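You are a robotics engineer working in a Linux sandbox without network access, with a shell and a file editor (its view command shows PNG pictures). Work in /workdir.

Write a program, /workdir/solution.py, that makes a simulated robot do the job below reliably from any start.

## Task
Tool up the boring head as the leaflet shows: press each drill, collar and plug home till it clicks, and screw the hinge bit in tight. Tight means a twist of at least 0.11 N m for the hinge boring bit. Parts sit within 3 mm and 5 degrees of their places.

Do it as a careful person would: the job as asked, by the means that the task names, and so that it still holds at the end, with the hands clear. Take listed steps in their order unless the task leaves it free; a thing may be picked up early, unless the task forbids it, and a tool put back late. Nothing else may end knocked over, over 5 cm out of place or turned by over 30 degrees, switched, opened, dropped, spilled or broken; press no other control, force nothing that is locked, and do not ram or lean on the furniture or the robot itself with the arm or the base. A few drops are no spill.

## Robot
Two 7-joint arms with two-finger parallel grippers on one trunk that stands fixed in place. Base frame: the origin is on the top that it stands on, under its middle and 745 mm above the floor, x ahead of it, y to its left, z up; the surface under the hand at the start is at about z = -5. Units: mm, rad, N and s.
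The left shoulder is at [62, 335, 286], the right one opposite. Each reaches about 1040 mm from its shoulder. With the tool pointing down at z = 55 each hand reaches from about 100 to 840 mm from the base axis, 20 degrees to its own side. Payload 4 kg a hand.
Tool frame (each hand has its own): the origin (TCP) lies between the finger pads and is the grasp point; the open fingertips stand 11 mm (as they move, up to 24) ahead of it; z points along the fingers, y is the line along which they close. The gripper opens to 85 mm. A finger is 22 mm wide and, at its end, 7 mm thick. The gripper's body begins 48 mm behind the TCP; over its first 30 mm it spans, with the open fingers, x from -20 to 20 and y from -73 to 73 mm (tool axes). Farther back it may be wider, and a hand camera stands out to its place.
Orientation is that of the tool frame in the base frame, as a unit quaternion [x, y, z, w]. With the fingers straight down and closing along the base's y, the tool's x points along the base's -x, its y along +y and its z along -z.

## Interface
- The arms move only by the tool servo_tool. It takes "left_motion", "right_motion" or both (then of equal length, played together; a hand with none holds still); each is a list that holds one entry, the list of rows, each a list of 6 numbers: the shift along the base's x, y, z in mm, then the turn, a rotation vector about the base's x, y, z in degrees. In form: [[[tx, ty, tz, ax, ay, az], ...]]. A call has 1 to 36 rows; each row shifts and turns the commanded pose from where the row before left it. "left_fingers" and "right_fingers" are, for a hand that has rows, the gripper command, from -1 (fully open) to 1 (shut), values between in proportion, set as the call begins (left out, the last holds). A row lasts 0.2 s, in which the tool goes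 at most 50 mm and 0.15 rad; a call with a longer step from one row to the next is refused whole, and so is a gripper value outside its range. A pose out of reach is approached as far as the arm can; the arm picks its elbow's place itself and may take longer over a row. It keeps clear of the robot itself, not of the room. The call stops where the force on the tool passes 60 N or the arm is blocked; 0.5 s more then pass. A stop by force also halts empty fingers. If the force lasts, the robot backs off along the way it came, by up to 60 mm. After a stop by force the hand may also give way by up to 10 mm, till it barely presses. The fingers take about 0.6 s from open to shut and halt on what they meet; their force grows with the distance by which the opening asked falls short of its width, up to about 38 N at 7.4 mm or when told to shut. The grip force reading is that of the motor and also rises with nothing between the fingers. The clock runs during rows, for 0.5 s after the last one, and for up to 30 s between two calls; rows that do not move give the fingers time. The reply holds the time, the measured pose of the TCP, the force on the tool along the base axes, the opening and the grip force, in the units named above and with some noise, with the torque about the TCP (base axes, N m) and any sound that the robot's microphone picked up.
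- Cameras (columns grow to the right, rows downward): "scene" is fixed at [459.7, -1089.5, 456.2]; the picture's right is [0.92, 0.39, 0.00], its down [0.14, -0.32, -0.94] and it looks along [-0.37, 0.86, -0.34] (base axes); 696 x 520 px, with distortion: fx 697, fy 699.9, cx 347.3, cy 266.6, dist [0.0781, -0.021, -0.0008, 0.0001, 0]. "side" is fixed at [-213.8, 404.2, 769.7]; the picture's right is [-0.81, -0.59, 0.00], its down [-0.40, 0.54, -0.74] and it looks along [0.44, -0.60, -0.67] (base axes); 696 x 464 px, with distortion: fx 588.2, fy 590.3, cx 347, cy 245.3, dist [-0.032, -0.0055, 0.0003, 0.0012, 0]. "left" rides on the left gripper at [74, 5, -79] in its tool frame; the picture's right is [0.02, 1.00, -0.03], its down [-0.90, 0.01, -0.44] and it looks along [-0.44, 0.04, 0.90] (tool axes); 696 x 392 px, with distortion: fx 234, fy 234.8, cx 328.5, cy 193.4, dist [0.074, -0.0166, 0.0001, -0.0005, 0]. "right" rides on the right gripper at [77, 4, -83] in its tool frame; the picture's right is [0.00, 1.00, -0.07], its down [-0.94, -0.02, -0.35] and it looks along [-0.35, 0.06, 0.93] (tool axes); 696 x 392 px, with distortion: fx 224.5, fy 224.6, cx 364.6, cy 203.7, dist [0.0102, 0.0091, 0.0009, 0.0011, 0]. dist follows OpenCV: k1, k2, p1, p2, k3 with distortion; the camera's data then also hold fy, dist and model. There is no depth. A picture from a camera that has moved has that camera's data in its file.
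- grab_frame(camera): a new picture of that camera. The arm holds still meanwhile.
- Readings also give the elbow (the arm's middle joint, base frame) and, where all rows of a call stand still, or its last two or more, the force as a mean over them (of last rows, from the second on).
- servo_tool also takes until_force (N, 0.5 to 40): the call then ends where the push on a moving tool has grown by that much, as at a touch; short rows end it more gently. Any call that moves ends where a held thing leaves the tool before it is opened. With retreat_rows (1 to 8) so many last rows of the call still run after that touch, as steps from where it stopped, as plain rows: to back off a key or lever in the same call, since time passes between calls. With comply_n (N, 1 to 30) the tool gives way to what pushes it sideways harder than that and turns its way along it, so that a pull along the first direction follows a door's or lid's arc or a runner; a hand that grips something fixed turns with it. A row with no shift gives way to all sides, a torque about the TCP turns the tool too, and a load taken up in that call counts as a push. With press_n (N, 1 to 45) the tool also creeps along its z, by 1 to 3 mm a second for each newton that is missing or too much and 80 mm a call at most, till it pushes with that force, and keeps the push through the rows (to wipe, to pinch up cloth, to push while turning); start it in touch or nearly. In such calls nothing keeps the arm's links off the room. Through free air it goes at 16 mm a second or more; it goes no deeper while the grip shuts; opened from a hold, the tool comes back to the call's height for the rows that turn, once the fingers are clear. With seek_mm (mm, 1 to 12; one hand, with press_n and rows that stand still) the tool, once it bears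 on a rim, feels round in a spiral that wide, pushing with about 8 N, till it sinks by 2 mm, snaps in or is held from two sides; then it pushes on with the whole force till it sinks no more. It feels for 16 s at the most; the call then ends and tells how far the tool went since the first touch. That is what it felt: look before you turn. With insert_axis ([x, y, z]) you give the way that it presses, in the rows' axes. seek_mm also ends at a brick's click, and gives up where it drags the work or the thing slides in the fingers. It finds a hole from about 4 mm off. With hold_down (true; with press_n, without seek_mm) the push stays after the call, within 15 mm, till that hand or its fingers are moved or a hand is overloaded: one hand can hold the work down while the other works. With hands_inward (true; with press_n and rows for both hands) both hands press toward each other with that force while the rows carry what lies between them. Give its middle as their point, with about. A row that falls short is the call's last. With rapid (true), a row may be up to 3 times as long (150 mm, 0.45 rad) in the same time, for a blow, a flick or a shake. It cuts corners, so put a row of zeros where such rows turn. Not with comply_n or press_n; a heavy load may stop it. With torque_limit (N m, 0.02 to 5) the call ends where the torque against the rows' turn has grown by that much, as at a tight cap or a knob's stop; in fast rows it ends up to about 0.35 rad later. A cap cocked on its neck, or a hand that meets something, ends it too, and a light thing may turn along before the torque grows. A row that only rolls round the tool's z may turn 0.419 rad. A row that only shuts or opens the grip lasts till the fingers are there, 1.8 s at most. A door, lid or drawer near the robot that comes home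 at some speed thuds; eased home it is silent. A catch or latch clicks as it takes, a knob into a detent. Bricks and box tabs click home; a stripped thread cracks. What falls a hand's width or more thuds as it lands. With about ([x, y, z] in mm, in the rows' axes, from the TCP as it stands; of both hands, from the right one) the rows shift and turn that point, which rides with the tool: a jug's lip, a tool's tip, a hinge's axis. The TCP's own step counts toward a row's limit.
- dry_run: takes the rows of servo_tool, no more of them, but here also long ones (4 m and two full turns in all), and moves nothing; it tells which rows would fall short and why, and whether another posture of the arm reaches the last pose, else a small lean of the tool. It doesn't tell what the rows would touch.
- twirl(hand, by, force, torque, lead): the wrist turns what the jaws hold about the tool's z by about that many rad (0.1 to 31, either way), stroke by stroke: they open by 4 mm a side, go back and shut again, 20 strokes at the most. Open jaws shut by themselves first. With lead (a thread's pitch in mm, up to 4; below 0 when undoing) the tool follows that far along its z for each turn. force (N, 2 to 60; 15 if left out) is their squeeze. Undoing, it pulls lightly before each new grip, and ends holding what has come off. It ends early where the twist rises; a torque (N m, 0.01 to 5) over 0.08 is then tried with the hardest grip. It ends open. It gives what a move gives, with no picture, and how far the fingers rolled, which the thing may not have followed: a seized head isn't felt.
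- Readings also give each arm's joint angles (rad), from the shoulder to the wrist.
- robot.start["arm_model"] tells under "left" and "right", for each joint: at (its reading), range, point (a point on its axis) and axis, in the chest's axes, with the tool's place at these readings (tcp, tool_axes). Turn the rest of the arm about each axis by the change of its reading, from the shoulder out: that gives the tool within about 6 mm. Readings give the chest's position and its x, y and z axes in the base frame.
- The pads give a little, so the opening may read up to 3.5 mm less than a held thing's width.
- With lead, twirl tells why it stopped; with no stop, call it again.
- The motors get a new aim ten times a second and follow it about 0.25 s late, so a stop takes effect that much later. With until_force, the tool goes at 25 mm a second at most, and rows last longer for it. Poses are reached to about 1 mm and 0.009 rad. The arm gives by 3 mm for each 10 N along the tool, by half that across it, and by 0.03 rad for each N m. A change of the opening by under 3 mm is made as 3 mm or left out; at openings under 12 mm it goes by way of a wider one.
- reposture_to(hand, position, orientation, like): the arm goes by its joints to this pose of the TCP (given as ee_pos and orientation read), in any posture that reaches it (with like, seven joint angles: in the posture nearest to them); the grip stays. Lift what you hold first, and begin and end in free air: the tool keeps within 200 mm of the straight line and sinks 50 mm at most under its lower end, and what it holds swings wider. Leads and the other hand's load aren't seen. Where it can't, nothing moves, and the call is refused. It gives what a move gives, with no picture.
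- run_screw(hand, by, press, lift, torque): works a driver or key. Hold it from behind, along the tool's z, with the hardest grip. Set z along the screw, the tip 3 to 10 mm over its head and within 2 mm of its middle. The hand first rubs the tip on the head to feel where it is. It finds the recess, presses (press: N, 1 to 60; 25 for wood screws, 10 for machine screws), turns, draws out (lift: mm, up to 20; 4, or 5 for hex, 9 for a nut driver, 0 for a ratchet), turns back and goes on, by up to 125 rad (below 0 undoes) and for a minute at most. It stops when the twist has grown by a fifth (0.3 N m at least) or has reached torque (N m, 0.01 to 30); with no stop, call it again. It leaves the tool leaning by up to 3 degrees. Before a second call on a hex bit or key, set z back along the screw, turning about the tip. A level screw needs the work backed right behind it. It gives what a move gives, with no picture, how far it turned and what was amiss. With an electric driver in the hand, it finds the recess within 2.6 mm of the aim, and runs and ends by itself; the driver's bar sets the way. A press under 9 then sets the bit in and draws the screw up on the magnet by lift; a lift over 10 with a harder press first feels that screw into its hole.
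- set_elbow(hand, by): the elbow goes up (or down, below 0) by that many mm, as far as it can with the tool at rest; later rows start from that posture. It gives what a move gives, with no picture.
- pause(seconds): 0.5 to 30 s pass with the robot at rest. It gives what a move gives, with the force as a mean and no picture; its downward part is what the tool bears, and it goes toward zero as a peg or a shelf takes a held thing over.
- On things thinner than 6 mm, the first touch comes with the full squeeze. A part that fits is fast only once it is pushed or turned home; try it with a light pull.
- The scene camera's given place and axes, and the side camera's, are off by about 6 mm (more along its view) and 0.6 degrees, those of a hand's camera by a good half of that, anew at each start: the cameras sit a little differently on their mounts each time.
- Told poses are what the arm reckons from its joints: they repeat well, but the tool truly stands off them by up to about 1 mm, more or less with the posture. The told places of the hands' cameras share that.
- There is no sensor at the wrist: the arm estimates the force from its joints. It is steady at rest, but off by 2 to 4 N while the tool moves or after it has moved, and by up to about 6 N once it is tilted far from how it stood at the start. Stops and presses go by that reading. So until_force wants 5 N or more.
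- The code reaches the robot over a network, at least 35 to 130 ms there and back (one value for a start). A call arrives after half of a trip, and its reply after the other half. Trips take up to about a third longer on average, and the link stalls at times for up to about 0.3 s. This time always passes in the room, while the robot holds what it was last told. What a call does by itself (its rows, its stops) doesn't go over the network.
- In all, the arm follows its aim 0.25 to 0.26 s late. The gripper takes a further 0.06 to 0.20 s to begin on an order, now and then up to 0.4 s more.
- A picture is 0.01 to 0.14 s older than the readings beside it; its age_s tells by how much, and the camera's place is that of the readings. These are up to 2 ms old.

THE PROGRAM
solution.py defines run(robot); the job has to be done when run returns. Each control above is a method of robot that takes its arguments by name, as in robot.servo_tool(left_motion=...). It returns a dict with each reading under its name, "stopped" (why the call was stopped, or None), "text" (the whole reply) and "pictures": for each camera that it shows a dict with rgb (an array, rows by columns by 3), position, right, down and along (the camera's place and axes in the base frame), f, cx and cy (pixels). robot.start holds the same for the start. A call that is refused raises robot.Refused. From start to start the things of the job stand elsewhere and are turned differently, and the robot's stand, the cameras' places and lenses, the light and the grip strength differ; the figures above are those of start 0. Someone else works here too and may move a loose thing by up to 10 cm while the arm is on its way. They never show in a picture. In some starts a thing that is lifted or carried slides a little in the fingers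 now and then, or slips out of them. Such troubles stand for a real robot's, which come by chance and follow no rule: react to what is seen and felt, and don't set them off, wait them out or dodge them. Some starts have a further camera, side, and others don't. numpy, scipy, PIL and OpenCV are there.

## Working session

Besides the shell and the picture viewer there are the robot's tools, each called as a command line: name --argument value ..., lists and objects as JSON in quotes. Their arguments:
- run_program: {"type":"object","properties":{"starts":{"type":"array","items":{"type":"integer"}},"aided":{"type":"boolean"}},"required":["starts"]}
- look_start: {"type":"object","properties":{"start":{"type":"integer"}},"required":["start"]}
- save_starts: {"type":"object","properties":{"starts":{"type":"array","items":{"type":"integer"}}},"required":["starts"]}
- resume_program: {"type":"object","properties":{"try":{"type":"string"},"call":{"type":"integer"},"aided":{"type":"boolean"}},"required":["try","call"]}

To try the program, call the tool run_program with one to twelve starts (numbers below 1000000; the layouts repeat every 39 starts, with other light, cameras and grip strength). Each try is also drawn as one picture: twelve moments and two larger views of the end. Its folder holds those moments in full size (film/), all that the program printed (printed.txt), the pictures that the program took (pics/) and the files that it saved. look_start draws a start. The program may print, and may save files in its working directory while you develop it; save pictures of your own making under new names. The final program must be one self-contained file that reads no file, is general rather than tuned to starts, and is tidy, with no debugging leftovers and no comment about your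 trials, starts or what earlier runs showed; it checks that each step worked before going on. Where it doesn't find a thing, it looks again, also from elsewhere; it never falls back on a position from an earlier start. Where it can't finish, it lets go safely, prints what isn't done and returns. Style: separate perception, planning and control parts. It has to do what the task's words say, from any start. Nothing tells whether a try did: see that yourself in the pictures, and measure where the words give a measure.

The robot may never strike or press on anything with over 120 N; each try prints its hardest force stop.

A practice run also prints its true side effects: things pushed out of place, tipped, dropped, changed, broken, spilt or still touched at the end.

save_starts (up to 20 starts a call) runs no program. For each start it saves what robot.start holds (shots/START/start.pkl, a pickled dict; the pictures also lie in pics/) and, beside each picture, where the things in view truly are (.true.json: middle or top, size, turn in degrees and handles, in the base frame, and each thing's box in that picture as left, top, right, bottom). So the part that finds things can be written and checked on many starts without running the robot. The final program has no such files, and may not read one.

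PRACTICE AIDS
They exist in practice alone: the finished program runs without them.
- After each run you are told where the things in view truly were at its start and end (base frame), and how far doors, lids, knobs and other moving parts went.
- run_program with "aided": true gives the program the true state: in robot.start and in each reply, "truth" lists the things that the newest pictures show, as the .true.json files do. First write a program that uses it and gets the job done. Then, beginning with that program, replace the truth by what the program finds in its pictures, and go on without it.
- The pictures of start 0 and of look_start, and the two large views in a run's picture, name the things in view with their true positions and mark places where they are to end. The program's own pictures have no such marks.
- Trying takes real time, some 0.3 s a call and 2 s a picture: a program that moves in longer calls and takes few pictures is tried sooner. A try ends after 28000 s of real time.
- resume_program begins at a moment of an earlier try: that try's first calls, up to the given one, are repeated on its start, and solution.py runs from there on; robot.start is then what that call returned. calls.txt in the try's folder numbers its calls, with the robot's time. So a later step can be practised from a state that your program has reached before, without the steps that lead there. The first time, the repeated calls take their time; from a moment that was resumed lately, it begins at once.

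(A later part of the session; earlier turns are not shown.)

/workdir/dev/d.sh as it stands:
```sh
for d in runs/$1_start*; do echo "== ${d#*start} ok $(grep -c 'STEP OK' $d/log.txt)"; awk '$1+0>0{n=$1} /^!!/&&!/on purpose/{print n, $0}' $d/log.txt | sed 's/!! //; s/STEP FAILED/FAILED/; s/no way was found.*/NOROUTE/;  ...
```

```bash
cd /workdir; sh dev/d.sh 032 70 30; grep -c SHOVE runs/032_start*/log.txt; tail -22 runs/032_start4/log.txt | cut -c1-200
```

```text
== 0 ok 12
583 orange drill moved;658 orange drill could not be gripped;723 orange drill slipped in fingers;732 orange drill did not go in;744 orange drill moved;774 orange drill could not be gripped;825 right arm stopped on its way: held thing left tool; commanded pose;1199 collar moved;1209 collar slipped in fingers;
== 21 ok 12
211 right arm stopped on its way: held thing left tool; commanded pose;593 orange drill moved;1249 collar did not go in;1516 hinge bit did not go in;
== 3 ok 11
203 black drill slipped in fingers;413 NOROUTE;420 left arm stopped on its way: arm was blocked (forearm on something;443 NOROUTE;443 no clear way for arm;464 NOROUTE;693 black drill moved;1481 FAILED black drill 6 black drill could not be fitted;1722 plug moved;1813 NOROUTE;2 1999 hinge bit moved;2024 hinge bit did not go in;
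== 4 ok 9
122 reposture_to was refused: it found no way there; nothing moved;2 169 black drill moved;1106 reposture_to was refused: it found no way there; nothing moved;1319 black drill moved;1554 FAILED black drill 6 black drill was not found;2 1594 NOROUTE;2 1719 right arm stopped on its way: held thing left tool; commanded pos;2407 FAILED plug 8 plug was not found;2512 right arm stopped on its way: held thing left tool; commanded pos;
runs/032_start0/log.txt:0
runs/032_start21/log.txt:0
runs/032_start3/log.txt:4
runs/032_start4/log.txt:2
# MOVE hinge bit right flat square [0.94 0.   0.34] 4.4
Timeout (1:20:00)!
Thread 0x00007faedd6a3780 (most recent call first):
  File "solution.py", line 1601 in call
  File "solution.py", line 2454 in _logged
  File "solution.py", line 1725 in travel
  File "solution.py", line 1846 in move_joints
  File "solution.py", line 1857 in go
  File "solution.py", line 2251 in approach
  File "solution.py", line 2275 in grasp
  File "solution.py", line 2225 in carry
  File "solution.py", line 2173 in advance
  File "solution.py", line 2151 in fit
  File "solution.py", line 2519 in _fit2
  File "solution.py", line 2429 in run
  File "solution.py", line 2482 in run
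  File "<frozen runpy>", line 88 in _run_code
  File "<frozen runpy>", line 203 in _run_module_as_main
```

```bash
cd /workdir && cat dev/l.sh; sh dev/l.sh 032_start3 405 425 330; grep -A6 SHOVE runs/032_start3/log.txt | cut -c1-200 | sed -n 9,40p
```

```text
# usage: l.sh RUN from to  (call numbers)
awk -v a=$2 -v b=$3 '$1+0>0{n=$1} n>=a&&n<=b' runs/$1/log.txt | sed -E "s/ [0-9]+s\/[0-9]+//; s/servo //; s/motion=//; s/,0,0,0,([0-9]+)\]/|\1]/; s/, /,/g; s/'dq': [0-9.]+,'q': \[[^]]*\]//; s/the force on the tool changed[^']*/touch/; s/\{\}//; s/ T -?[0-9.]+//; s/'//g" | cut -c1-${4:-170}
405 r [0,0,-7.9|3] until_f=12 -> [305.2,-157.2,114.2] F [0.2,-1.1,0.4] o 15.1 {slid: ([0,0,-1],0)}
406 r [0,0,-3|3] -> [305.5,-157.1,113.9] F [-1.1,-1.9,6.7] o 15.1 {slid: ([0,0,-1],0)}
407 r [0,0,-3|3] -> [305.6,-157.2,113.8] F [-2.5,-2.9,14.5] o 15.1 {slid: ([0,0,-1],0)}
408 r [0,0,-3|3] -> [305.6,-157.2,112.5] F [-3.7,-3.5,20.0] o 15.1 {heard: snap,slid: ([0,-1,-1],0)}
409 r [0,0,6.5|2] -> [305.6,-157.2,112.5] F [-1.1,-1.3,4.1] o 15.1 {slid: ([0,0,-1],0)}
# PUT True [-0.05 -0.4  -1.05]
410 r [0,0,0|1] fingers=0.53 -> [305.7,-157.2,111.9] F [0.4,-1.1,1.3] o 20.0 {slid: ([0,0,-2],0)}
411 r [0,0,0|1] fingers=0.26 -> [305.7,-157.2,111.9] F [0.2,-0.9,1.5] o 32.0 {slid: ([0,0,-2],0)}
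412 r [0,0,72|5] -> [305.8,-156.5,184.2] F [-0.5,0.8,0.1] o 32.0 
413 LOOK right view 80
# in place thin black drill 0.28 True 1.0
# STEP OK thin black drill 4
!! no way was found to bring the thin orange drill to its seat
# SHOVE left [-70.   0.   0.] [-0.   -0.74 -0.67]
414 repos r  -> [362.8,-347.3,242.5] F [0.3,-1.8,-0.3] o 32.0 
415 repos r  -> [278.4,-524.5,306.3] F [-0.1,-0.9,0.3] o 32.0 
416 repos r  -> [106.8,-594.4,370.2] F [0.0,-1.4,0.8] o 32.0 
417 repos l  -> [287.7,139.9,367.0] F [0.9,0.9,-1.1] o 0.0 
REFUSED reposture_to left {position: [245.53,18.41,571.17],like: [-0.33,0.61,-0.86,2.17,-1.57,1.76,1.67]} reposture_to was refused: it found no way there; nothing moved
418 repos l  -> [-50.7,95.7,469.0] F [1.1,-2.2,-2.5] o 0.0 
419 repos l  -> [-77.8,353.2,601.2] F [0.2,-5.2,-2.8] o 0.0 
420 repos l  -> [190.8,241.0,638.4] F [-0.1,-2.2,-2.7] o 0.0 {stopped: the arm was blocked (forearm on something outside); the commanded pose,the left forearm leant on something,up to 48 N: ,hardest press of base,trunk or arm so far: 42 N,stops so far: 1,}
!! the left arm stopped on its way: stopped (left hand): the arm was blocked (forearm on something outside); the commanded pose is now the measured one
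421 repos l  -> [145.2,93.4,499.6] F [-0.2,-0.2,-2.1] o 0.0 {hardest press of base,trunk or arm so far: 42 N,stops so far: 1,}
422 repos l  -> [80.4,30.8,335.0] F [-0.1,0.5,-1.9] o 0.0 {hardest press of base,trunk or arm so far: 42 N,stops so far: 1,}
423 repos l  -> [209.2,83.1,243.3] F [-1.7,-1.5,-1.6] o 0.0 {hardest press of base,trunk or arm so far: 42 N,stops so far: 1,}
424 repos l  -> [303.8,180.6,173.7] F [-2.9,-1.8,-0.2] o 0.0 {hardest press of base,trunk or arm so far: 42 N,stops so far: 1,}
425 l [0,0,0|1] -> [303.8,180.2,174.0] F [-2.9,-1.8,-0.1] o 0.0 {hardest press of base,trunk or arm so far: 42 N,stops so far: 1}
# SHOVE left [-50.   0.   0.] [-0.   -0.74 -0.67]
!! no clear way for the arm
444 898s/749 repos l  -> [303.7, 179.6, 173.9] F [-1.4, -0.1, -1.1] T 0.04 o 0.0 {'hardest press of base, trunk or arm so far': '42 N', 'stops so far': 1, 'dq': 0.06, 'q': [1.3, 0.23, 0.88, 2.17, -0.2
445 898s/750 servo l motion=[0,0,0,0,0,0,1] -> [303.7, 179.5, 174.0] F [-1.5, -0.1, -1.1] T 0.05 o 0.0 {'hardest press of base, trunk or arm so far': '42 N', 'stops so far': 1}
446 LOOK left view 87
447 903s/753 repos l  -> [306.1, 225.4, 259.9] F [-1.0, -0.5, -1.7] T 0.12 o 0.0 {'hardest press of base, trunk or arm so far': '42 N', 'stops so far': 1, 'dq': 0.12, 'q': [1.26, -0.19, 0.95, 2.14, -0
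448 906s/755 repos l  -> [306.0, 225.2, 172.4] F [-1.2, -0.8, 0.5] T 0.18 o 0.0 {'hardest press of base, trunk or arm so far': '42 N', 'stops so far': 1, 'dq': 0.05, 'q': [1.3, 0.15, 1.28, 2.34, -0.48
--
# SHOVE left [-50.   0.   0.] [-0.   -0.74 -0.67]
465 944s/793 repos l  -> [292.7, 158.0, 260.3] F [-1.3, -0.2, -1.0] T -0.01 o 0.0 {'hardest press of base, trunk or arm so far': '42 N', 'stops so far': 1, 'dq': 0.2, 'q': [1.61, -0.01, 0.8, 2.05, 0.2
466 947s/795 repos l  -> [266.0, 228.3, 234.7] F [-0.6, -0.5, 0.3] T 0.07 o 0.0 {'hardest press of base, trunk or arm so far': '42 N', 'stops so far': 1, 'dq': 0.04, 'q': [1.0, 0.08, 0.69, 2.08, -0.1,
467 950s/796 repos l  -> [267.7, 243.5, 235.8] F [-1.3, 0.6, -1.2] T 0.22 o 0.0 {'hardest press of base, trunk or arm so far': '42 N', 'stops so far': 1, 'dq': 0.02, 'q': [0.46, 0.18, 0.65, 2.11, -0.4
468 953s/798 repos l  -> [329.0, 280.2, 260.0] F [-1.3, 0.1, -0.5] T 0.42 o 0.0 {'hardest press of base, trunk or arm so far': '42 N', 'stops so far': 1, 'dq': 0.02, 'q': [-0.09, 0.28, 0.62, 2.14, -0.
469 955s/799 repos l  -> [329.6, 279.7, 57.6] F [0.5, 1.4, 0.5] T 0.26 o 0.0 {'hardest press of base, trunk or arm so far': '42 N', 'stops so far': 1, 'dq': 0.02, 'q': [-0.34, 0.82, 0.35, 2.28, -1.05,
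470 958s/801 servo l motion=[0,-37,-33.6,0,0,0,11] until_f=7 -> [329.6, 242.7, 23.9] F [0.3, 1.1, -1.7] T 0.23 o 0.0 {'hardest press of base, trunk or arm so far': '42 N', 'stops so far': 1}
--
# SHOVE right [49.5 49.5  0. ] [ 0.  0. -1.]
1814 3162s/2437 servo r motion=[0,0,0,0,0,0,1] fingers=1.0 -> [242.9, -49.9, 207.0] F [1.7, -0.1, 0.7] T 0.07 o 0.0 {'hardest press of base, trunk or arm so far': '42 N', 'stops so far': 1}
1815 3165s/2439 repos r  -> [376.6, -186.5, 204.1] F [0.1, 0.6, 0.8] T 0.14 o 0.0 {'hardest press of base, trunk or arm so far': '42 N', 'stops so far': 1, 'dq': 0.04, 'q': [-0.42, 0.45, -1.14, 1.94, 
1816 3167s/2440 repos r  -> [417.3, -381.0, 199.9] F [-0.5, -0.5, 0.3] T 0.17 o 0.0 {'hardest press of base, trunk or arm so far': '42 N', 'stops so far': 1, 'dq': 0.07, 'q': [-0.92, 0.46, -1.07, 1.92
1817 3168s/2442 repos r  -> [416.6, -380.6, 75.7] F [0.8, -0.5, 0.8] T 0.12 o 0.0 {'hardest press of base, trunk or arm so far': '42 N', 'stops so far': 1, 'dq': 0.07, 'q': [-0.71, 0.66, -0.81, 2.09, 
1818 3171s/2443 servo r motion=[0,0,-50,0,0,0,12] until_f=7 -> [416.9, -380.5, 26.3] F [0.2, -0.6, 2.4] T 0.16 o 0.0 {'hardest press of base, trunk or arm so far': '42 N', 'stops so far': 1}
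1819 3176s/2447 servo r motion=[49.5,49.5,0,0,0,0,19] until_f=10 -> [465.7, -332.1, 26.4] F [-0.7, 0.0, 1.1] T 0.05 o 0.0 {'hardest press of base, trunk or arm so far': '42 N', 'stops so far': 1}
```

```bash
cd /workdir && awk '$1+0>0{n=$1} /^(# (MOVE|FINISH|PUT|PUSH|STEP|DROP|SHOVE)|!!)/{if (n>700 && n<1500) print n, $0}' runs/032_start3/log.txt | cut -c1-110 | head -50
```

```text
713 # MOVE thin black drill left hole square [ 0.8  0.  -0.6] 6.1
731 # PUT False [1.1  0.31 0.82]
734 # MOVE thin black drill left seat firm [ 0.  0. -1.] 3.2
767 # PUT False [ 0.57 -0.55  0.45]
770 # FINISH thin black drill
809 # PUSH thin black drill True False 2.929800678810608
818 # MOVE thin black drill left seat firm [ 0.  0. -1.] 2.6
844 # PUT False [ 0.27 -0.25  1.35]
847 # FINISH thin black drill
886 # PUSH thin black drill True False 2.929800678810608
892 # MOVE thin black drill left seat firm [ 0.  0. -1.] 2.1
917 # PUT False [ 0.37 -0.05  0.45]
920 # FINISH thin black drill
961 # PUSH thin black drill True False 3.1298006788105965
967 # MOVE thin black drill left seat firm [ 0.  0. -1.] 2.0
991 # PUT False [0.07 0.05 1.65]
994 # FINISH thin black drill
1034 # PUSH thin black drill True False 2.929800678810608
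1040 # MOVE thin black drill left seat firm [ 0.  0. -1.] 2.2
1064 # PUT False [ 0.37 -0.35  1.55]
1067 # FINISH thin black drill
1108 # PUSH thin black drill True False 2.929800678810608
1114 # MOVE thin black drill left seat firm [ 0.  0. -1.] 2.6
1139 # PUT False [0.37 0.05 1.45]
1142 # FINISH thin black drill
1182 # PUSH thin black drill True False 3.029800678810602
1188 # MOVE thin black drill left seat firm [ 0.  0. -1.] 2.1
1213 # PUT False [ 0.47 -0.25  0.85]
1216 # FINISH thin black drill
1256 # PUSH thin black drill True False 3.1298006788105965
1262 # MOVE thin black drill left seat firm [ 0.  0. -1.] 2.1
1286 # PUT False [ 0.47 -0.25  1.35]
1289 # FINISH thin black drill
1329 # PUSH thin black drill True False 2.929800678810608
1335 # MOVE thin black drill left seat firm [ 0.  0. -1.] 2.5
1360 # PUT False [ 0.47 -0.55  0.05]
1363 # FINISH thin black drill
1404 # PUSH thin black drill True False 3.029800678810602
1410 # MOVE thin black drill left seat firm [ 0.  0. -1.] 2.2
1435 # PUT False [ 0.57 -0.35  0.55]
1438 # FINISH thin black drill
1478 # PUSH thin black drill True False 3.029800678810602
1481 !! STEP FAILED thin black drill 6 the thin black drill could not be fitted
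1481 # MOVE thick orange drill right seat firm [ 0.  0. -1.] 3.5
```

```bash
cd /workdir && sh dev/l.sh 032_start3 600 900 250 | grep -E "heard|^(# (MOVE|FINISH|PUT|PUSH|STEP|DROP|SHOVE)|!!)" | cut -c1-150 | sed 's/hardest.*far: 1//' ; grep -E "^(418|419|420) " runs/032_start3/log.txt | cut -c1-700; grep -h -o "'heard': '[^']*'" runs/0*/log.txt | sort | uniq -c
```

```text
605 l [0,0,-3|3] -> [321.6,-183.7,114.7] F [-3.3,6.0,22.3] o 15.1 {heard: snap,,slid: (
# PUT True [ 0.31 -0.28  1.15]
# STEP OK thin orange drill 5
# MOVE thin black drill right hole square [ 0.8  0.  -0.6] 8.1
# DROP thin black drill [169.6  44.7 112. ]
!! dropped on purpose
# MOVE thin black drill left flat spare [0.71 0.   0.71] 14.1
# PUT False [51.36 30.2  -0.88]
684 l [51.2,30.1,59.4|5] -> [166.2,-27.8,77.6] F [-28.1,-23.2,-14.5] o 24.7 {heard: pop,hardest press of base,trunk or arm so far: 42 N,stops so far: 
# MOVE thin black drill left hole square [ 0.8  0.  -0.6] 6.0
!! the thin black drill is not where it was
# MOVE thin black drill left hole square [ 0.8  0.  -0.6] 6.1
# PUT False [1.1  0.31 0.82]
# MOVE thin black drill left seat firm [ 0.  0. -1.] 3.2
757 l [0,0,-3|3] -> [337.4,-210.6,114.4] F [-2.9,4.2,16.6] o 15.1 {heard: snap,,slid: (
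# PUT False [ 0.57 -0.55  0.45]
# FINISH thin black drill
# PUSH thin black drill True False 2.929800678810608
# MOVE thin black drill left seat firm [ 0.  0. -1.] 2.6
826 l [0,0,22|6] until_f=40 -> [336.6,-210.0,137.6] F [-1.2,-0.3,-2.1] o 15.1 {heard: pop,hardest press of base,trunk or arm so far: 42 N,stops so far
835 l [0,0,-3|3] -> [337.1,-210.2,115.3] F [-4.7,6.1,21.1] o 15.1 {heard: snap,,slid: (
# PUT False [ 0.27 -0.25  1.35]
# FINISH thin black drill
# PUSH thin black drill True False 2.929800678810608
# MOVE thin black drill left seat firm [ 0.  0. -1.] 2.1
898 l [0,0,22|6] until_f=40 -> [336.9,-209.9,137.6] F [-1.3,0.1,-0.2] o 15.1 {heard: pop,hardest press of base,trunk or arm so far: 42 N,stops so far:
418 811s/669 repos l  -> [-50.7, 95.7, 469.0] F [1.1, -2.2, -2.5] T -0.28 o 0.0 {'dq': 0.01, 'q': [0.18, 0.48, -1.0, 2.11, -0.96, 1.71, 1.73]}
419 813s/671 repos l  -> [-77.8, 353.2, 601.2] F [0.2, -5.2, -2.8] T -0.34 o 0.0 {'dq': 0.01, 'q': [0.87, 0.72, -1.59, 2.25, -1.13, 1.8, 1.63]}
420 826s/677 repos l  -> [190.8, 241.0, 638.4] F [-0.1, -2.2, -2.7] T 0.31 o 0.0 {'stopped': 'the arm was blocked (forearm on something outside); the commanded pose', 'the left forearm leant on something, up to 48 N': '', 'hardest press of base, trunk or arm so far': '42 N', 'stops so far': 1, 'dq': 2.38, 'q': [1.74, -0.55, -0.5, 1.74, 1.09, 2.05, -0.68]}
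     11 'heard': 'pop'
    837 'heard': 'snap'
     92 'heard': 'thud'
      1 'heard': 'thud, thud'
      1 'heard': 'thud, thud, thud'
```

```bash
cd /workdir && cat src/e_plan.py src/d_kin.py
```

```text
def robot_solids():
    """The robot's mast and the columns of both arms."""
    solids = [Solid.rod([0, 0, -20], [0, 0, 50], 51), Solid.rod([0, 0, 50], [0, 0, 90], 44),
              Solid.box(BASE, [-110, -28, 84], [73, 28, 114]), Solid.rod([-72, 0, 84], [-72, 0, 128], 42),
              Solid.rod([0, 0, 105], [-240, 0, 1030], 19), Solid.rod([-230, 0, 900], [-230, 0, 1150], 130)]
    return solids + [Solid.rod([60, y, -20], [60, y, 330], 48.5) for y in (330, -330)]


def room_solids(head):
    """The bench that the head is bolted to, with the plates under the arms' columns, the wall
    behind it, and what stands at its ends."""
    top = -Head.HEIGHT * head.scale
    solids = [Solid.box(head.frame, low, high) for low, high in (
        ([-1200, -900, top - 200], [1200, 900, top]), ([-1200, 470, -300], [1200, 900, 1500]),
        ([-1200, -900, -300], [-785, 900, 1500]), ([760, -900, -300], [1200, 900, 1500]))]
    return solids + [Solid.box(BASE, [8, y - 52, -30], [112, y + 52, head.bench_z + 0.1]) for y in (330, -330)]


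@lru_cache
def hand_spheres(opening):
    """The hand as groups of spheres (x, y, z, radius) in the tool frame, with more room allowed
    for the farther they lie from the fingertips."""
    tip, gap = fingertip_reach(opening), opening / 2
    groups = []
    for side in (-1, 1):
        finger = [[x, gap + 3.5, tip - 3.5 - 5 * k, 3.5] for x in (-7.5, -2.5, 2.5, 7.5) for k in range(7)]
        finger += [[x, gap + y, tip, 0] for x in (-11, 0, 11) for y in (0, 7)]
        finger += [[x, gap + 9, tip - 10 - 6 * k, 4.2] for x in (-4, 4) for k in range(5)]
        links = [[x, gap + y, tip - 47, 11] for x in (-8, 8) for y in (10, 25)]
        for share in (0.25, 0.5, 0.75, 1.0):
            for (y0, z0), (y1, z1) in (((gap + 8, tip - 47), (13, -78)), ((gap + 25, tip - 47), (60, -66 - gap / 2))):
                links += [[x, y0 + share * (y1 - y0), z0 + share * (z1 - z0), 9] for x in (-12, 0, 12)]
        groups += [np.array(finger) * [1, side, 1, 1], np.array(links) * [1, side, 1, 1]]
    palm = [[x, y, -57, 10] for x in (-11, 0, 11) for y in (-20, -10, 0, 10, 20)]
    palm += [[0, y, -80, 24] for y in (-24, 0, 24)]
    body = [[*(26 * heading(a))[:2], -107, 17] for a in np.arange(10) * np.pi / 5]
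    body += [[0, 0, z, 45] for z in range(-130, -270, -26)]
    body += [[-46, y, z, 17] for y in (-10, 10) for z in (-95, -112)]
    body += [[58, y, -149, 24] for y in (-32, -11, 11, 32)]
    camera = [[83, y, -95, 23] for y in (-7, 7)] + [[52, 0, -112, 14]]
    return groups + [np.array(g, float) for g in (palm, body, camera)]


def arm_solids(model, q):
    """An arm at rest, as an obstacle for the other one."""
    p, R, points, _ = model.chain(q[None])
    chain = [model.shoulder, points[0, 3], points[0, 5], p[0]]
    links = [Solid.rod(a - 50 * unit(b - a), b + 40 * unit(b - a), radius)
             for a, b, radius in zip(chain, chain[1:], (57, 60, 95))]
    return links + [Solid.rod(model.shoulder - 50 * UP, model.shoulder + 55 * UP, 66)]


class Space:
    """Where one arm can go among the solids, with these groups of spheres for its hand and load.
    The low solids concern the hand alone. It keeps away from postures that the robot has refused."""
    TRAVEL_ROOM = 14.0

    def __init__(self, model, solids, low_solids, groups, refused):
        self.model, self.groups, self.refused = model, groups, refused
        self.obstacles = Obstacles(solids + low_solids)
        self.large = Obstacles(solids)
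        self.beyond_shoulder = Obstacles([s for s in solids if norm((s.pose.p - model.shoulder)[:2]) > 5])

    def hand_room(self, poses):
        return self.obstacles.clearance(np.array([t.p for t in poses]), np.array([t.R for t in poses]), self.groups)

    def arm_room(self, q):
        p, R, points, _ = self.model.chain(q)
        shoulder, elbow, wrist = self.model.shoulder, points[:, 3], points[:, 5]
        room = np.full(len(q), Obstacles.FAR)
        for obstacles, a, b, radii in ((self.beyond_shoulder, shoulder, elbow, [66, 60, 56, 56, 56, 60, 66, 72]),
                                       (self.large, elbow, wrist, [66, 58, 50, 48, 50, 58, 62])):
            shares = np.arange(1, len(radii) + 1)[:, None, None] / len(radii)
            distance = obstacles.distances((a + shares * (b - a)).reshape(-1, 3)).min(axis=0)
            room = np.minimum(room, (distance.reshape(len(radii), -1).T - radii).min(axis=1))
        upper = elbow - shoulder
        for *centre, radius in ([0, 0, -10, 55], [0, 0, -90, 70], [75, 0, -115, 45], [0, 0, -180, 45]):
            offset = p + R @ centre - shoulder
            share = np.clip((offset * upper).sum(axis=1) / norm(upper) ** 2, 0, 1)
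            room = np.minimum(room, norm(offset - share[:, None] * upper) - radius - np.where(share < 0.2, 75, 55))
        return room

    def room(self, q):
        p, R, _, _ = self.model.chain(q)
        return np.minimum(self.arm_room(q), self.obstacles.clearance(p, R, self.groups))

    def effort(self, q, near):
        """How little a posture is liked: far from `near`, close to a limit, twisted, or with a low elbow."""
        _, _, points, _ = self.model.chain(q)
        return (norm((q - near) * [1, 1, 1, 1, 0.6, 0.6, 0.4]) + 4 * np.maximum(0.3 - self.model.slack(q), 0)
                + 3 * np.maximum(0.6 - q[:, 3], 0) + 2 * np.clip(0.45 - q[:, 5], 0, 0.5)
                + np.maximum(np.abs(q[:, [2, 4]]) - 1.3, 0).sum(axis=1) + np.maximum(550 - points[:, 3, 2], 0) / 200
                + sum(2.0 * (norm(q - bad) < 0.4) for bad in self.refused))

    def posture_for(self, poses, near):
        """The best posture at the first pose from which the arm can follow all the others,
        and its effort; (None, inf) if there is none."""
        first = q = self.model.postures(poses[0])
        effort = np.zeros(len(q))
        for pose in poses:
            if not len(q):
                break
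            moved, good = self.model.converge(q, pose)
            good &= (self.arm_room(moved) > 4) & (np.abs(moved - q).max(axis=1) < 0.7)
            effort = np.maximum(effort, self.effort(moved, near))
            first, q, effort = first[good], moved[good], effort[good]
        return (first[effort.argmin()], effort.min()) if len(q) else (None, np.inf)

    def path(self, start, goal):
        """Postures that lead from start to goal along clear straight lines in joint space."""
        ends = np.array([start, goal])
        end_room = np.minimum(self.room(ends), self.TRAVEL_ROOM) - 1.5

        def clear(a, b):
            q = np.linspace(a, b, int(norm(b - a) / 0.025) + 2)
            if any(norm(q - bad).min() < min(0.25, 0.7 * norm(ends - bad).min()) for bad in self.refused):
                return False
            needed = np.minimum((end_room + 40 * norm(q[:, None] - ends)).min(axis=1), self.TRAVEL_ROOM)
            return all((self.room(q[k::5]) > needed[k::5]).all() for k in range(min(5, len(q))))

        if clear(start, goal):
            return [goal]
        for height in (200, 260, 330, 400):
            route = [start]
            for q in ends:
                pose = self.model.pose(q)
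                raised, good = self.model.converge(q[None], pose.shifted(UP * max(height - pose.p[2], 0)), 10)
                route += list(raised[good])
            route.append(goal)
            if all(clear(a, b) for a, b in zip(route, route[1:])):
                return self._shortened(route, clear)
        return self._shortened(self._explore(start, goal, clear), clear)

    def _explore(self, start, goal, clear):
        """Grows random trees from both ends until they meet."""
        rng = np.random.default_rng(len(self.refused))
        trees = [[start]], [[goal]]
        bearable = max(self.effort(q[None], q)[0] for q in (start, goal)) + 0.3
        for attempt in range(1200):
            aim = start + rng.random() * (goal - start) + rng.normal(size=7) * (0.25 + attempt / 600)
            if attempt % 2:
                smaller = min(trees, key=len)
                aim = smaller[rng.integers(len(smaller))][-1] + rng.normal(size=7) * 0.25
            aim = np.clip(aim, self.model.low + 0.15, self.model.high - 0.15)
            if self.effort(aim[None], aim)[0] > bearable + attempt / 150 or self.room(aim[None])[0] < self.TRAVEL_ROOM:
                continue
            joined = []
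            for tree in trees:
                for route in sorted(tree, key=lambda r: norm(r[-1] - aim))[:2]:
                    if clear(route[-1], aim):
                        tree.append(route + [aim])
                        joined.append(route)
                        break
            if len(joined) == 2:
                return joined[0] + [aim] + joined[1][::-1]
        raise Setback("no clear way for the arm")

    @staticmethod
    def _shortened(route, clear):
        short, i = [], 0
        while i < len(route) - 1:
            i = next(j for j in range(len(route) - 1, i, -1) if j == i + 1 or clear(route[i], route[j]))
            short.append(route[i])
        return short


def pointing_down(yaw, pitch=0.0, roll=0.0):
    """Tool axes with the fingers down and the camera behind them as seen along `yaw`;
    a pitch swings the fingers forward, a roll sideways."""
    return turn(UP * yaw) @ np.diag([-1.0, 1.0, -1.0]) @ turn([roll, 0, 0]) @ turn([0, -pitch, 0])


CAMERA, SIGHT = np.array([80.0, 0.0, -83.0]), unit([-0.27, 0, 1])


def sighting_pose(target, axes, distance):
    """The tool pose that has a target in the free part of the picture, at this distance."""
    return Pose(target - axes @ (CAMERA + distance * SIGHT), axes)


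# ======================================================================================
# Planning
# ======================================================================================

def fingertip_reach(opening):
    """How far the fingertips stand ahead of the TCP at this opening."""
    link = 57.15
    return 24.3 - link + np.sqrt(link ** 2 - (opening / 2 - 5.5) ** 2)


def zyz_angles(R):
    """Both sets of z-y-z Euler angles of a stack of rotations."""
    first = np.stack([np.arctan2(R[:, 1, 2], R[:, 0, 2]), np.arccos(np.clip(R[:, 2, 2], -1, 1)),
                      np.arctan2(R[:, 2, 1], -R[:, 2, 0])], axis=1)
    return first, first * [1, -1, 1] + [np.pi, 0, np.pi]


class ArmModel:
    """Forward and inverse kinematics of one arm, for stacks of postures."""
    LIMIT_MARGIN = 0.05

    def __init__(self, start, hand):
        told = start["arm_model"][hand]
        chest = Pose(np.array(start["chest position"]), np.array(start["chest axes"]).T)
        self.low, self.high = np.array(told["range"]).T
        self.points = chest.world(told["point"])
        self.axes = unit(np.array(told["axis"]) @ chest.R.T)
        tool_axes = Rotation.from_matrix(chest.R @ np.array(told["tool_axes"]).T).as_matrix()
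        self.tool = Pose(chest.world(told["tcp"]), tool_axes)
        p, R, points, axes = self.chain(-np.array([told["at"]]))
        self.tool, self.points, self.axes = Pose(p[0], R[0]), points[0], axes[0]
        self.signs = np.sign(self.axes.sum(axis=1))
        self.shoulder = np.append(self.points[0, :2], self.points[1, 2])
        self.upper, self.fore, self.hand = np.diff([*self.points[1::2, 2], self.tool.p[2]])

    def chain(self, q):
        """TCP places, tool axes, joint points and joint axes for postures q (n by 7)."""
        R = np.tile(np.eye(3), (len(q), 1, 1))
        t = np.zeros((len(q), 3))
        points, axes = [], []
        for point, axis, angle in zip(self.points, self.axes, q.T):
            points.append(R @ point + t)
            axes.append(R @ axis)
            R = R @ turn(angle[:, None] * axis)
            t = points[-1] - R @ point
        return R @ self.tool.p + t, R @ self.tool.R, np.stack(points, 1), np.stack(axes, 1)

    def pose(self, q):
        p, R, _, _ = self.chain(q[None])
        return Pose(p[0], R[0])

    def slack(self, q):
        """The distance of each posture from its nearest joint limit."""
        return np.minimum(q - self.low, self.high - q).min(axis=-1)

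    def converge(self, q, goal, rounds=6):
        """Brings postures to a pose by least motion; tells which got there within the limits."""
        for _ in range(rounds + 1):
            p, R, points, axes = self.chain(q)
            error = np.hstack([(goal.p - p) / 300, rotvec_of(goal.R @ R.transpose(0, 2, 1))])
            if np.abs(error).max() < 2e-4:
                break
            J = np.concatenate([np.cross(axes, p[:, None] - points) / 300, axes], axis=2)
            gram = J.transpose(0, 2, 1) @ J + 1e-4 * np.eye(6)
            q = q + np.clip((J @ np.linalg.solve(gram, error[..., None]))[..., 0], -0.3, 0.3)
        return q, (norm(error) < 2e-3) & (self.slack(q) > self.LIMIT_MARGIN)

    def _to_wrist(self, goal):
        """The line from the shoulder to the wrist, and the cosine of the elbow's bend."""
        line = goal.p - self.hand * goal.R[:, 2] - self.shoulder
        return line, (line @ line - self.upper ** 2 - self.fore ** 2) / (2 * self.upper * self.fore)

    def in_range(self, goal):
        return np.cos(self.high[3]) - 0.02 < self._to_wrist(goal)[1] < np.cos(0.3)

    def postures(self, goal):
        """Postures that reach a pose, spread over the elbow's circle and both flips."""
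        if not self.in_range(goal):
            return np.zeros((0, 7))
        line, bend = self._to_wrist(goal)
        span, along = norm(line), unit(line)
        foot = (span ** 2 + self.upper ** 2 - self.fore ** 2) / (2 * span)
        side = unit(np.cross(UP, along))
        swivel = np.radians(np.arange(-90, 91, 15))[:, None]
        outward = np.cos(swivel) * np.cross(along, side) + np.sin(swivel) * side
        elbow = foot * along + np.sqrt(self.upper ** 2 - foot ** 2) * outward
        hinge = unit(np.cross(elbow, line - elbow))
        upper = np.stack([np.cross(hinge, unit(elbow)), hinge, unit(elbow)], axis=2)
        fore = upper @ turn([0, np.arccos(bend), 0])
        wrist = fore.transpose(0, 2, 1) @ goal.R @ self.tool.R.T
        middle = np.full((len(elbow), 1), np.arccos(bend))
        q = np.vstack([np.hstack([a, middle, b])
                       for a in zyz_angles(upper) for b in zyz_angles(wrist)])
        q = (q * self.signs + np.pi) % (2 * np.pi) - np.pi
        q = q[self.slack(q) > 0]
        if not len(q):
            return q
        q, good = self.converge(q, goal)
        return q[good]
```

```bash
cd /workdir && cat src/f_moves.py
```

```text
@dataclass(eq=False)
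class Hold:
    """How a part sits between the fingers: the part in the tool frame and its width there. A "firm"
    hold serves to fit it, a "square" one to turn it over, a "skew" or "spare" one only to carry it
    into the open. In a "push" the fingertips just stand on it."""
    part: Part
    width: float
    cost: float
    kind: str
    down: tuple = (0.0, 0.0, 1.0)

    def spheres(self):
        """The shut hand and its load."""
        return hand_spheres(self.width) + [self.part.spheres()]


def square_hold(part, lean, along, past, cost, kind, width=None):
    """The fingers close across the axis and lean against it; their tips are at `along` on the axis
    and `past` beyond it."""
    width = 2 * part.shape.radius if width is None else width
    axis = np.array([np.sin(lean), 0, -np.cos(lean)])
    beyond = np.sign(lean) * np.array([np.cos(lean), 0, np.sin(lean)])
    p = fingertip_reach(width) * UP - along * axis - past * beyond
    return Hold(replace(part, p=p, axis=axis), width, cost, kind)


def skew_holds(part):
    """Pinches of a lying part between two of its rims or ends."""
    rims = np.array([r * heading(a) + z * UP for a in np.arange(36) * np.pi / 18
                     for z, r in part.shape.corners]) @ axes_about(part.axis).T
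    holds = []
    for yaw in np.arctan2(part.axis[1], part.axis[0]) + np.arange(16) * np.pi / 8:
        for pitch in (0, -0.3, 0.3, -0.5, 0.5):
            R = pointing_down(yaw, pitch)
            points = rims @ R
            width = np.ptp(points[:, 1])
            touches = np.array([points[y > y.max() - 0.6].mean(axis=0) for y in (points[:, 1], -points[:, 1])])
            slant = angle_between(touches[0] - touches[1], [0, 1, 0])
            for aside, depth in product((0, -5, 5), (6, 3)):
                shift = np.append([aside, 0] - touches.mean(axis=0)[:2], fingertip_reach(width) - depth - touches[:, 2].max())
                if slant < 0.6 and width < 65 and np.abs(touches[:, 0] + shift[0]).max() < 9.5:
                    cost = 2 + 3 * slant + abs(aside) / 6 + (6 - depth) / 3 + abs(pitch)
                    holds.append(Hold(replace(part, p=shift, axis=part.axis @ R), round(width), cost, "skew", tuple(-R[2])))
    return holds


def spare_holds(part):
    """Pinches across any section, from any side, for a part that has come to rest awkwardly."""
    shape, holds = part.shape, []
    zs = np.arange(shape.foot + 0.5, shape.top)
    for degrees, along, past in product((0, 22, 45, 68, 90, 112, 135, 158, 180, -22, -45, -68, -90, -112, -135, -158),
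                                        np.arange(shape.foot - 3, shape.top + 4, 6), (6, 2.5, -2)):
        hold = square_hold(part, np.radians(degrees + 0.01), along, past, 0, "spare")
        line = hold.part.at(zs[:, None]) - fingertip_reach(hold.width) * UP
        radii = shape.radius_at(zs) * (np.abs(line[:, 0]) < 9.5) * (line[:, 2] < -2) * (line[:, 2] > -35)
        pinched = radii > max(radii.max() - 0.6, 0)
        if pinched.sum() < 5:
            continue
        cost = 2.5 + 12 / pinched.sum() + abs(zs[pinched].mean() - shape.balance) / 20 + 3 / -line[pinched, 2].min()
        hold = square_hold(part, np.radians(degrees + 0.01), along, past, cost, "spare", 2 * radii.max())
        if Obstacles(hold.part.solids()).clearance(np.zeros((1, 3)), np.eye(3)[None], hand_spheres(hold.width + 4))[0] > 1.3:
            holds.append(hold)
    return holds


def holds_for(part):
    """All ways of holding a part, the best first."""
    return sorted(usual_holds(part) + spare_holds(part), key=lambda hold: hold.cost)


def usual_holds(part):
    """The ways of holding a part by its widest section that suit how it lies."""
    low, high, radius, _ = part.shape.sections[part.shape.sections[:, 2].argmax()]
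    middle = max((low + high) / 2, 7)
    if part.upright and part.name == "hinge bit":
        return [square_hold(part, lean, middle - 11 * np.cos(lean), 11 * np.sin(abs(lean)), 8 * abs(lean), "firm")
                for lean in np.radians([0, -10, 10, -20, 20, -28, 28])]
    if part.upright:
        return [square_hold(part, lean, (1.8 if part.name == "collar" else 3.5) + 10 * abs(lean), 0, 8 * abs(lean), "firm")
                for lean in np.radians([0, -10, 10, -20, 20, -28, 28])]
    if part.axis[2] < -0.97:
        return [square_hold(part, lean, part.shape.top - 10, past, -past / 4, "square")
                for past in (-3, -6) for lean in np.radians([-135, 135])]
    holds = skew_holds(part)
    for degrees, shallower in product((45, 38, 53, 90, 70, 110, 130), (0, 3)):
        lean = np.radians(degrees)
        past = min(10 * np.sin(lean), radius - 1.8 - 11 * abs(np.cos(lean))) - shallower
        along = middle - (3.5 + 0.8 * max(past, 0)) * np.cos(lean)
        if past > -1.6:
            holds += [square_hold(part, side * lean, along, past, shallower / 3, "square") for side in (-1, 1)]
    return sorted(holds, key=lambda hold: hold.cost)


def pushes_for(part):
    """The ways of setting the fingertips on an upright part: on a plug's top, or, astride the
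    flute, on a collar or on a drill's shoulder."""
    shape = part.shape
    if part.name == "plug":
        return [square_hold(part, lean, shape.top + 11 * np.sin(abs(lean)), 11 * np.cos(lean), 4 * abs(lean), "push", 0)
                for lean in np.radians([0, -15, 15, -30, 30, -45, 45])]
    height, flute = (shape.top - shape.bore / 2, shape.bore) if shape.bore else shape.sections[-1, ::2]
    return [square_hold(part, lean, height + 5 * abs(lean), 0, 8 * abs(lean), "push", 2 * flute + 3.3)
            for lean in np.radians([0, -10, 10, -20, 20, -28, 28])]


def tool_poses(hold, part, forward):
    """The poses of a downward hand that have the held part at this place."""
    def frame(axis, reference):
        side = unit(np.cross(axis, reference))
        return np.column_stack([np.cross(side, axis), side, axis])

    standing = abs(part.axis[2]) > 0.97
    in_hand = frame(hold.part.axis, [1, 0, 0] if abs(hold.part.axis[2]) > 0.999 else hold.down)
    in_room = frame(part.axis, forward if standing else -UP)
    rolls = [0] if hold.kind == "skew" else range(0, 360, 15) if abs(part.axis[2]) > 0.4 else [0, -8, 8, -17, 17, -30, 30, -45, 45]
    turns = in_room @ turn(np.radians(rolls)[:, None] * UP) @ in_hand.T
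    return [Pose(part.p - R @ hold.part.p, R) for R in turns if R[2, 2] < -0.55]


def ways_out(part, obstacles):
    """The level shifts along which a part is free to slide, those that lead farthest into the open first."""
    def gap(points):
        return obstacles.distances(points).min(axis=0)

    def openness(shift):
        heights = np.array([15, 40, 100])
        return (gap(part.at(part.shape.balance) + shift + heights[:, None] * UP) / (heights + 10)).mean() - norm(shift) / 800

    edges, shifts = part.edge_points(), []
    least = np.clip(gap(edges).min() - 1, -6, -1)
    for angle in np.arange(24) * np.pi / 12:
        line = takewhile(lambda shift: gap(edges + shift).min() > least, np.arange(5, 71, 5)[:, None] * heading(angle))
        shifts += list(line)[:1:-4]
    return sorted(shifts, key=openness, reverse=True)


def poses_behind(part, way):
    """Poses of a shut hand with its fingertips just behind a part, for pushing it this way; the best first."""
    frame = Pose(part.at(part.shape.balance), np.column_stack([way, np.cross(UP, way), UP]))
    low, high = np.percentile(frame.local(part.edge_points()), [0, 100], axis=0)
    fingers, options = np.vstack(hand_spheres(0)[:4]), []
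    leans = [UP] + [UP + lean * heading(a) for lean in (0.35, 0.7, 1.1) for a in np.arange(8) * np.pi / 4]
    for lean, eighths in product(leans, range(8)):
        R = swing(UP, lean) @ pointing_down(eighths * np.pi / 4)
        front, side, under = (fingers[:, :3] @ R.T + fingers[:, 3:] * [1, 0, -1]).T
        raised = under - under.min()
        tips = np.array([front[raised < high[2] - low[2]].max(), side[raised < 6].mean(), under.min()])
        for aside, over in product(np.linspace(low[1], high[1], 5), (3, 8)):
            cost = angle_between(lean, UP) + abs(aside) / 12 + over / 6 + eighths % 2 / 2
            options.append((cost, Pose(frame.world([low[0] - 3, aside, low[2] + over] - tips), frame.R @ R)))
    return [pose for _, pose in sorted(options, key=lambda option: option[0])]


@dataclass(eq=False)
class Station:
    """A place to put a part: a "seat" in the head or its "thread", a "hole" in a tray, or a "flat" top.
    The part goes into it by `depth`."""
    part: Part
    kind: str
    depth: float = 0.0


@dataclass
class Reach:
    """A tool pose at a part or station, with the free pose and posture from which it is
    approached in a straight line, and the opening that the fingers have room for. At a thread,
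    `sweep` is how far the hand can turn from there."""
    pose: Pose
    hover: Pose
    posture: np.ndarray
    opening: float
    cost: float
    sweep: float = 0.0

    @property
    def way(self):
        return unit(self.hover.p - self.pose.p)


@dataclass
class Move:
    """One hand takes a part and puts it at a station."""
    hand: str
    hold: Hold
    station: Station
    take: Reach
    put: Reach

    @property
    def cost(self):
        return self.hold.cost + self.take.cost + self.put.cost


class Planner:
    """Finds the moves that bring one part to its seat, given each arm's space and posture.
    Poses like the shunned ones are taken only for want of others, and not at all after three failures."""

    def __init__(self, spaces, forward, shunned=()):
        self.spaces, self.forward, self.shunned = spaces, forward, shunned
        self.reach = lru_cache(None)(self._reach)

    def _failures(self, p, R):
        """How many of the shunned poses each of these tool poses is like."""
        alike = [(norm(p - pose.p) < 25) & (norm(rotvec_of(R @ pose.R.T)) < 0.6) for pose in self.shunned]
        return sum(alike, np.zeros(len(p)))

    @staticmethod
    def _approach(space, hold, part, pose, opening, margin):
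        """A free pose from which the hand, with or without the part, gets straight to `pose`."""
        wide, axes = hand_spheres(opening), np.tile(pose.R, (13, 1, 1))
        for way in [UP] + [-pose.R[:, 2]] * bool(not part.upright and pose.R[2, 2] > -0.98):
            line = pose.p + np.arange(12, 157, 12)[:, None] * way
            fingers = space.obstacles.clearance(line, axes, wide[:4] + hand_spheres(hold.width)[:4])
            body = space.obstacles.clearance(line, axes, wide[4:])
            load = space.obstacles.clearance(line, axes, hold.spheres()[-1:])
            free = np.minimum.reduce([fingers, load, Obstacles(part.solids()).clearance(line, axes, wide)])
            end = 3 + int((np.minimum(free, 18) + 0.3 * np.minimum(body, 18) - 0.1 * np.arange(13))[3:].argmax())
            if np.minimum(fingers, body)[:end + 1].min() > margin and free[end] > 8 and (part.upright or load[1:end].min() > -5):
                return Pose(line[end], pose.R)
        return None

    @staticmethod
    def _sweep(space, part, reach):
        """How far the open hand can go clockwise round the axis of an upright part."""
        q, step = reach.posture[None], np.radians(7.5)
        for angle in np.arange(26) * step:
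            pose = reach.pose.turned(turn(-angle * UP), part.p)
            q, good = space.model.converge(q, pose)
            room = min(space.arm_room(q)[0], space.obstacles.clearance(pose.p[None], pose.R[None], hand_spheres(reach.opening))[0])
            if not good[0] or room < 4 or space.model.slack(q)[0] < 0.1 or q[0, 3] < 0.4:
                break
        return angle - step

    def _reach(self, hand, hold, part, drop, margin, turning=False):
        """The best way for a hand to have the part at its place, or up to `drop` above it."""
        space, near = self.spaces[hand]
        poses = [pose for pose in tool_poses(hold, part, self.forward) if space.model.in_range(pose)]
        if not poses:
            return None
        p, R = np.array([pose.p for pose in poses]), np.array([pose.R for pose in poses])
        room_at, shut = space.obstacles.clearance, hand_spheres(hold.width)
        raised = np.clip(1.5 - room_at(p, R, shut), 0, drop) if drop else np.zeros(len(p))
        p = p + raised[:, None] * UP
        fits = room_at(p, R, shut) > 0.8
        p, R, raised = p[fits], R[fits], raised[fits]
        options = []
        for play in (16, 9) if len(p) else ():
            wide = hand_spheres(hold.width + play)
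            room = room_at(p + 3.5 * UP, R, wide + shut[:4]) * (room_at(p, R, wide[:4]) > 0.5)
            cost = 6 / np.maximum(room, 0.1) + raised / 3 + (16 - play) / 7 + 2 * (1 + R[:, 2, 2]) + 3 * np.abs(R[:, 2, 1])
            cost += 0.2 * (1 - R[:, :, 0] @ space.model.pose(near).R[:, 0])
            failures = self._failures(p, R)
            options += [(cost[i] + 3 * failures[i], i, hold.width + play) for i in np.flatnonzero((room > margin) & (failures < 3))]
        found, done = [], set()
        for cost, i, opening in sorted(options):
            if not turning and (len(found) == 3 or len(done) == 10):
                break
            pose = Pose(p[i], R[i])
            hover = None if i in done else self._approach(space, hold, part, pose, opening, margin)
            if hover:
                done.add(i)
                line = [hover, pose.shifted((hover.p - pose.p) / 2), pose, pose.shifted(-12 * UP)]
                posture, effort = space.posture_for(line, near)
                if posture is not None:
                    found.append(Reach(pose, hover, posture, opening, cost + effort / 2))
        if turning:
            sweeps = [self._sweep(space, part, reach) for reach in found]
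            found = [replace(reach, sweep=sweep, cost=reach.cost + 8 / sweep) for reach, sweep in zip(found, sweeps) if sweep > 0.3 * margin]
        return min(found, key=lambda reach: reach.cost, default=None)

    def put(self, hand, hold, station, margin):
        drop = {"hole": station.depth - 5, "flat": 6.0}.get(station.kind, 0.0)
        return self.reach(hand, hold, station.part, drop, margin, station.kind == "thread")

    def transfer(self, part, holds, station, margin):
        """The best single move from where a part is to a station, or None."""
        moves = []
        for hold in holds:
            if moves and hold.cost > moves[0].hold.cost + 0.9 + len(self.shunned):
                break
            suits = {"firm": True, "square": station.kind in ("hole", "flat"), "skew": abs(station.part.axis[2]) < 0.97,
                     "spare": station.kind == "flat" and station.part.upright == part.upright}
            if suits[hold.kind] and tool_poses(hold, station.part, self.forward):
                for hand in self.spaces:
                    take = self.reach(hand, hold, part, 0.0, margin)
                    put = take and self.put(hand, hold, station, margin)
                    if put:
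                        moves.append(Move(hand, hold, station, take, put))
        return min(moves, key=lambda m: m.cost, default=None)

    def route(self, part, seat, stands, beds):
        """The moves to the seat: straight there, by way of a stand (where the part is upright),
        or by way of a bed (where it lies better than now) and a stand."""
        holds, seat_holds = lru_cache(None)(lambda at: holds_for(at) if at is part else usual_holds(at)), usual_holds(seat.part)

        @lru_cache(None)
        def search(part, stops, margin):
            if stops == 0:
                move = self.transfer(part, holds(part), seat, margin)
                return [move] if move else None
            routes, usable = [], holds(part)
            if stops > 1:
                reachable = (h for h in usable if any(self.reach(hand, h, part, 0.0, margin) for hand in self.spaces))
                usable = list(islice(reachable, 6 if margin > 1 else 80))
            for station in stands if stops == 1 or part.upright else stands + beds:
                move = self.transfer(part, usable, station, margin)
                rest = move and search(station.part, stops - 1, margin)
                if rest:
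                    routes.append([move] + rest)
                if len(routes) == 2:
                    break
            return min(routes, key=lambda moves: sum(m.cost for m in moves), default=None)

        for stops, margin in ((0, 3.5), (1, 3.5), (2, 3.5), (0, 1.0), (1, 1.0), (2, 1.0), (3, 1.0)):
            if any(self.put(hand, hold, seat, margin) for hold in seat_holds for hand in self.spaces):
                moves = search(part, stops, margin)
                if moves:
                    return moves
        raise Setback(f"no way was found to bring the {part.name} to its seat")

    def shove(self, part):
        """A hand, its reach behind a part, and the shift that pushes the part toward the open."""
        for shift in ways_out(part, self.spaces["left"][0].obstacles):
            poses = poses_behind(part, unit(shift))
            for hand, (space, near) in self.spaces.items():
                p, R = np.array([pose.p for pose in poses]), np.array([pose.R for pose in poses])
                keep = self._failures(p, R) == 0
                for share, back, margin in [(k / 8, 0, 2) for k in range(9)] + [(k, b, 2 + b / 12) for k in (0, 1) for b in (15, 30, 50)]:
                    p, R = p[keep], R[keep]
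                    keep = space.obstacles.clearance(p + share * shift - back * R[:, :, 2], R, hand_spheres(0)) > margin
                for pose in islice(filter(space.model.in_range, map(Pose, p[keep], R[keep])), 25):
                    hover = pose.shifted(-50 * pose.R[:, 2])
                    posture, effort = space.posture_for([hover, pose, pose.shifted(shift), hover.shifted(shift)], near)
                    if posture is not None:
                        return hand, Reach(pose, hover, posture, 0.0, effort), shift
        raise Setback(f"no hand can get at the {part.name}")


def seat_for(name, shape, head, socket):
    """Where a part belongs: in a socket, or, for a collar, on the body of the drill that is in it."""
    if name == "collar":
        return Station(Part(name, shape, head.sockets[socket] + 22.3 * head.scale * UP, UP), "seat", 40.5 * head.scale)
    return Station(Part(name, shape, head.sockets[socket], UP), "thread" if name == "hinge bit" else "seat", -shape.foot)


def way_stations(part, head, trays, holes, furniture, others):
    """The free places, nearest first, where a part can be stood in a hole, stood on a flat top, or laid down."""
    def free(places, solids, room):
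        places = np.reshape(places, (-1, 3))
        clear = Obstacles(solids).distances(places + 10 * UP).min(axis=0) > room
        return list(places[clear])

    def nearest(places):
        return sorted(places, key=lambda p: norm(p - part.p) + norm(p - head.frame.p) / 2)

    holes = nearest(free(holes, others + head.solids(), 20))
    tops = free([tray.frame.world([x, 0, 0]) for tray in trays for x in (-55, 0, 55)], others + head.solids(), 28)
    spots = head.frame.world(grid(range(-520, 521, 80), range(-200, 201, 40), -Head.HEIGHT * head.scale))
    spots = nearest(free(spots, others + [s for s in furniture if s.pose.p[2] > head.bench_z - 50], 60))[::2]
    slope = 0.0 if part.axis[2] < -0.8 else part.shape.lying_slope
    height = part.shape.height(slope, part.shape.middle)
    axes = [np.cos(slope) * heading(head.yaw + a) + np.sin(slope) * UP for a in np.arange(8) * np.pi / 4]
    return ([Station(replace(part, p=p, axis=UP), "hole", -part.shape.foot) for p in holes if part.name not in STEADY],
            [Station(replace(part, p=p - part.shape.foot * UP, axis=UP), "flat") for p in nearest(tops) + spots[:8]],
            [Station(replace(part, p=p + height * UP - part.shape.middle * axis, axis=axis), "flat")
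             for p in spots for axis in axes]
            + [Station(replace(part, p=p + part.shape.top * UP, axis=-UP), "flat") for p in spots if part.axis[2] < -0.8])
```

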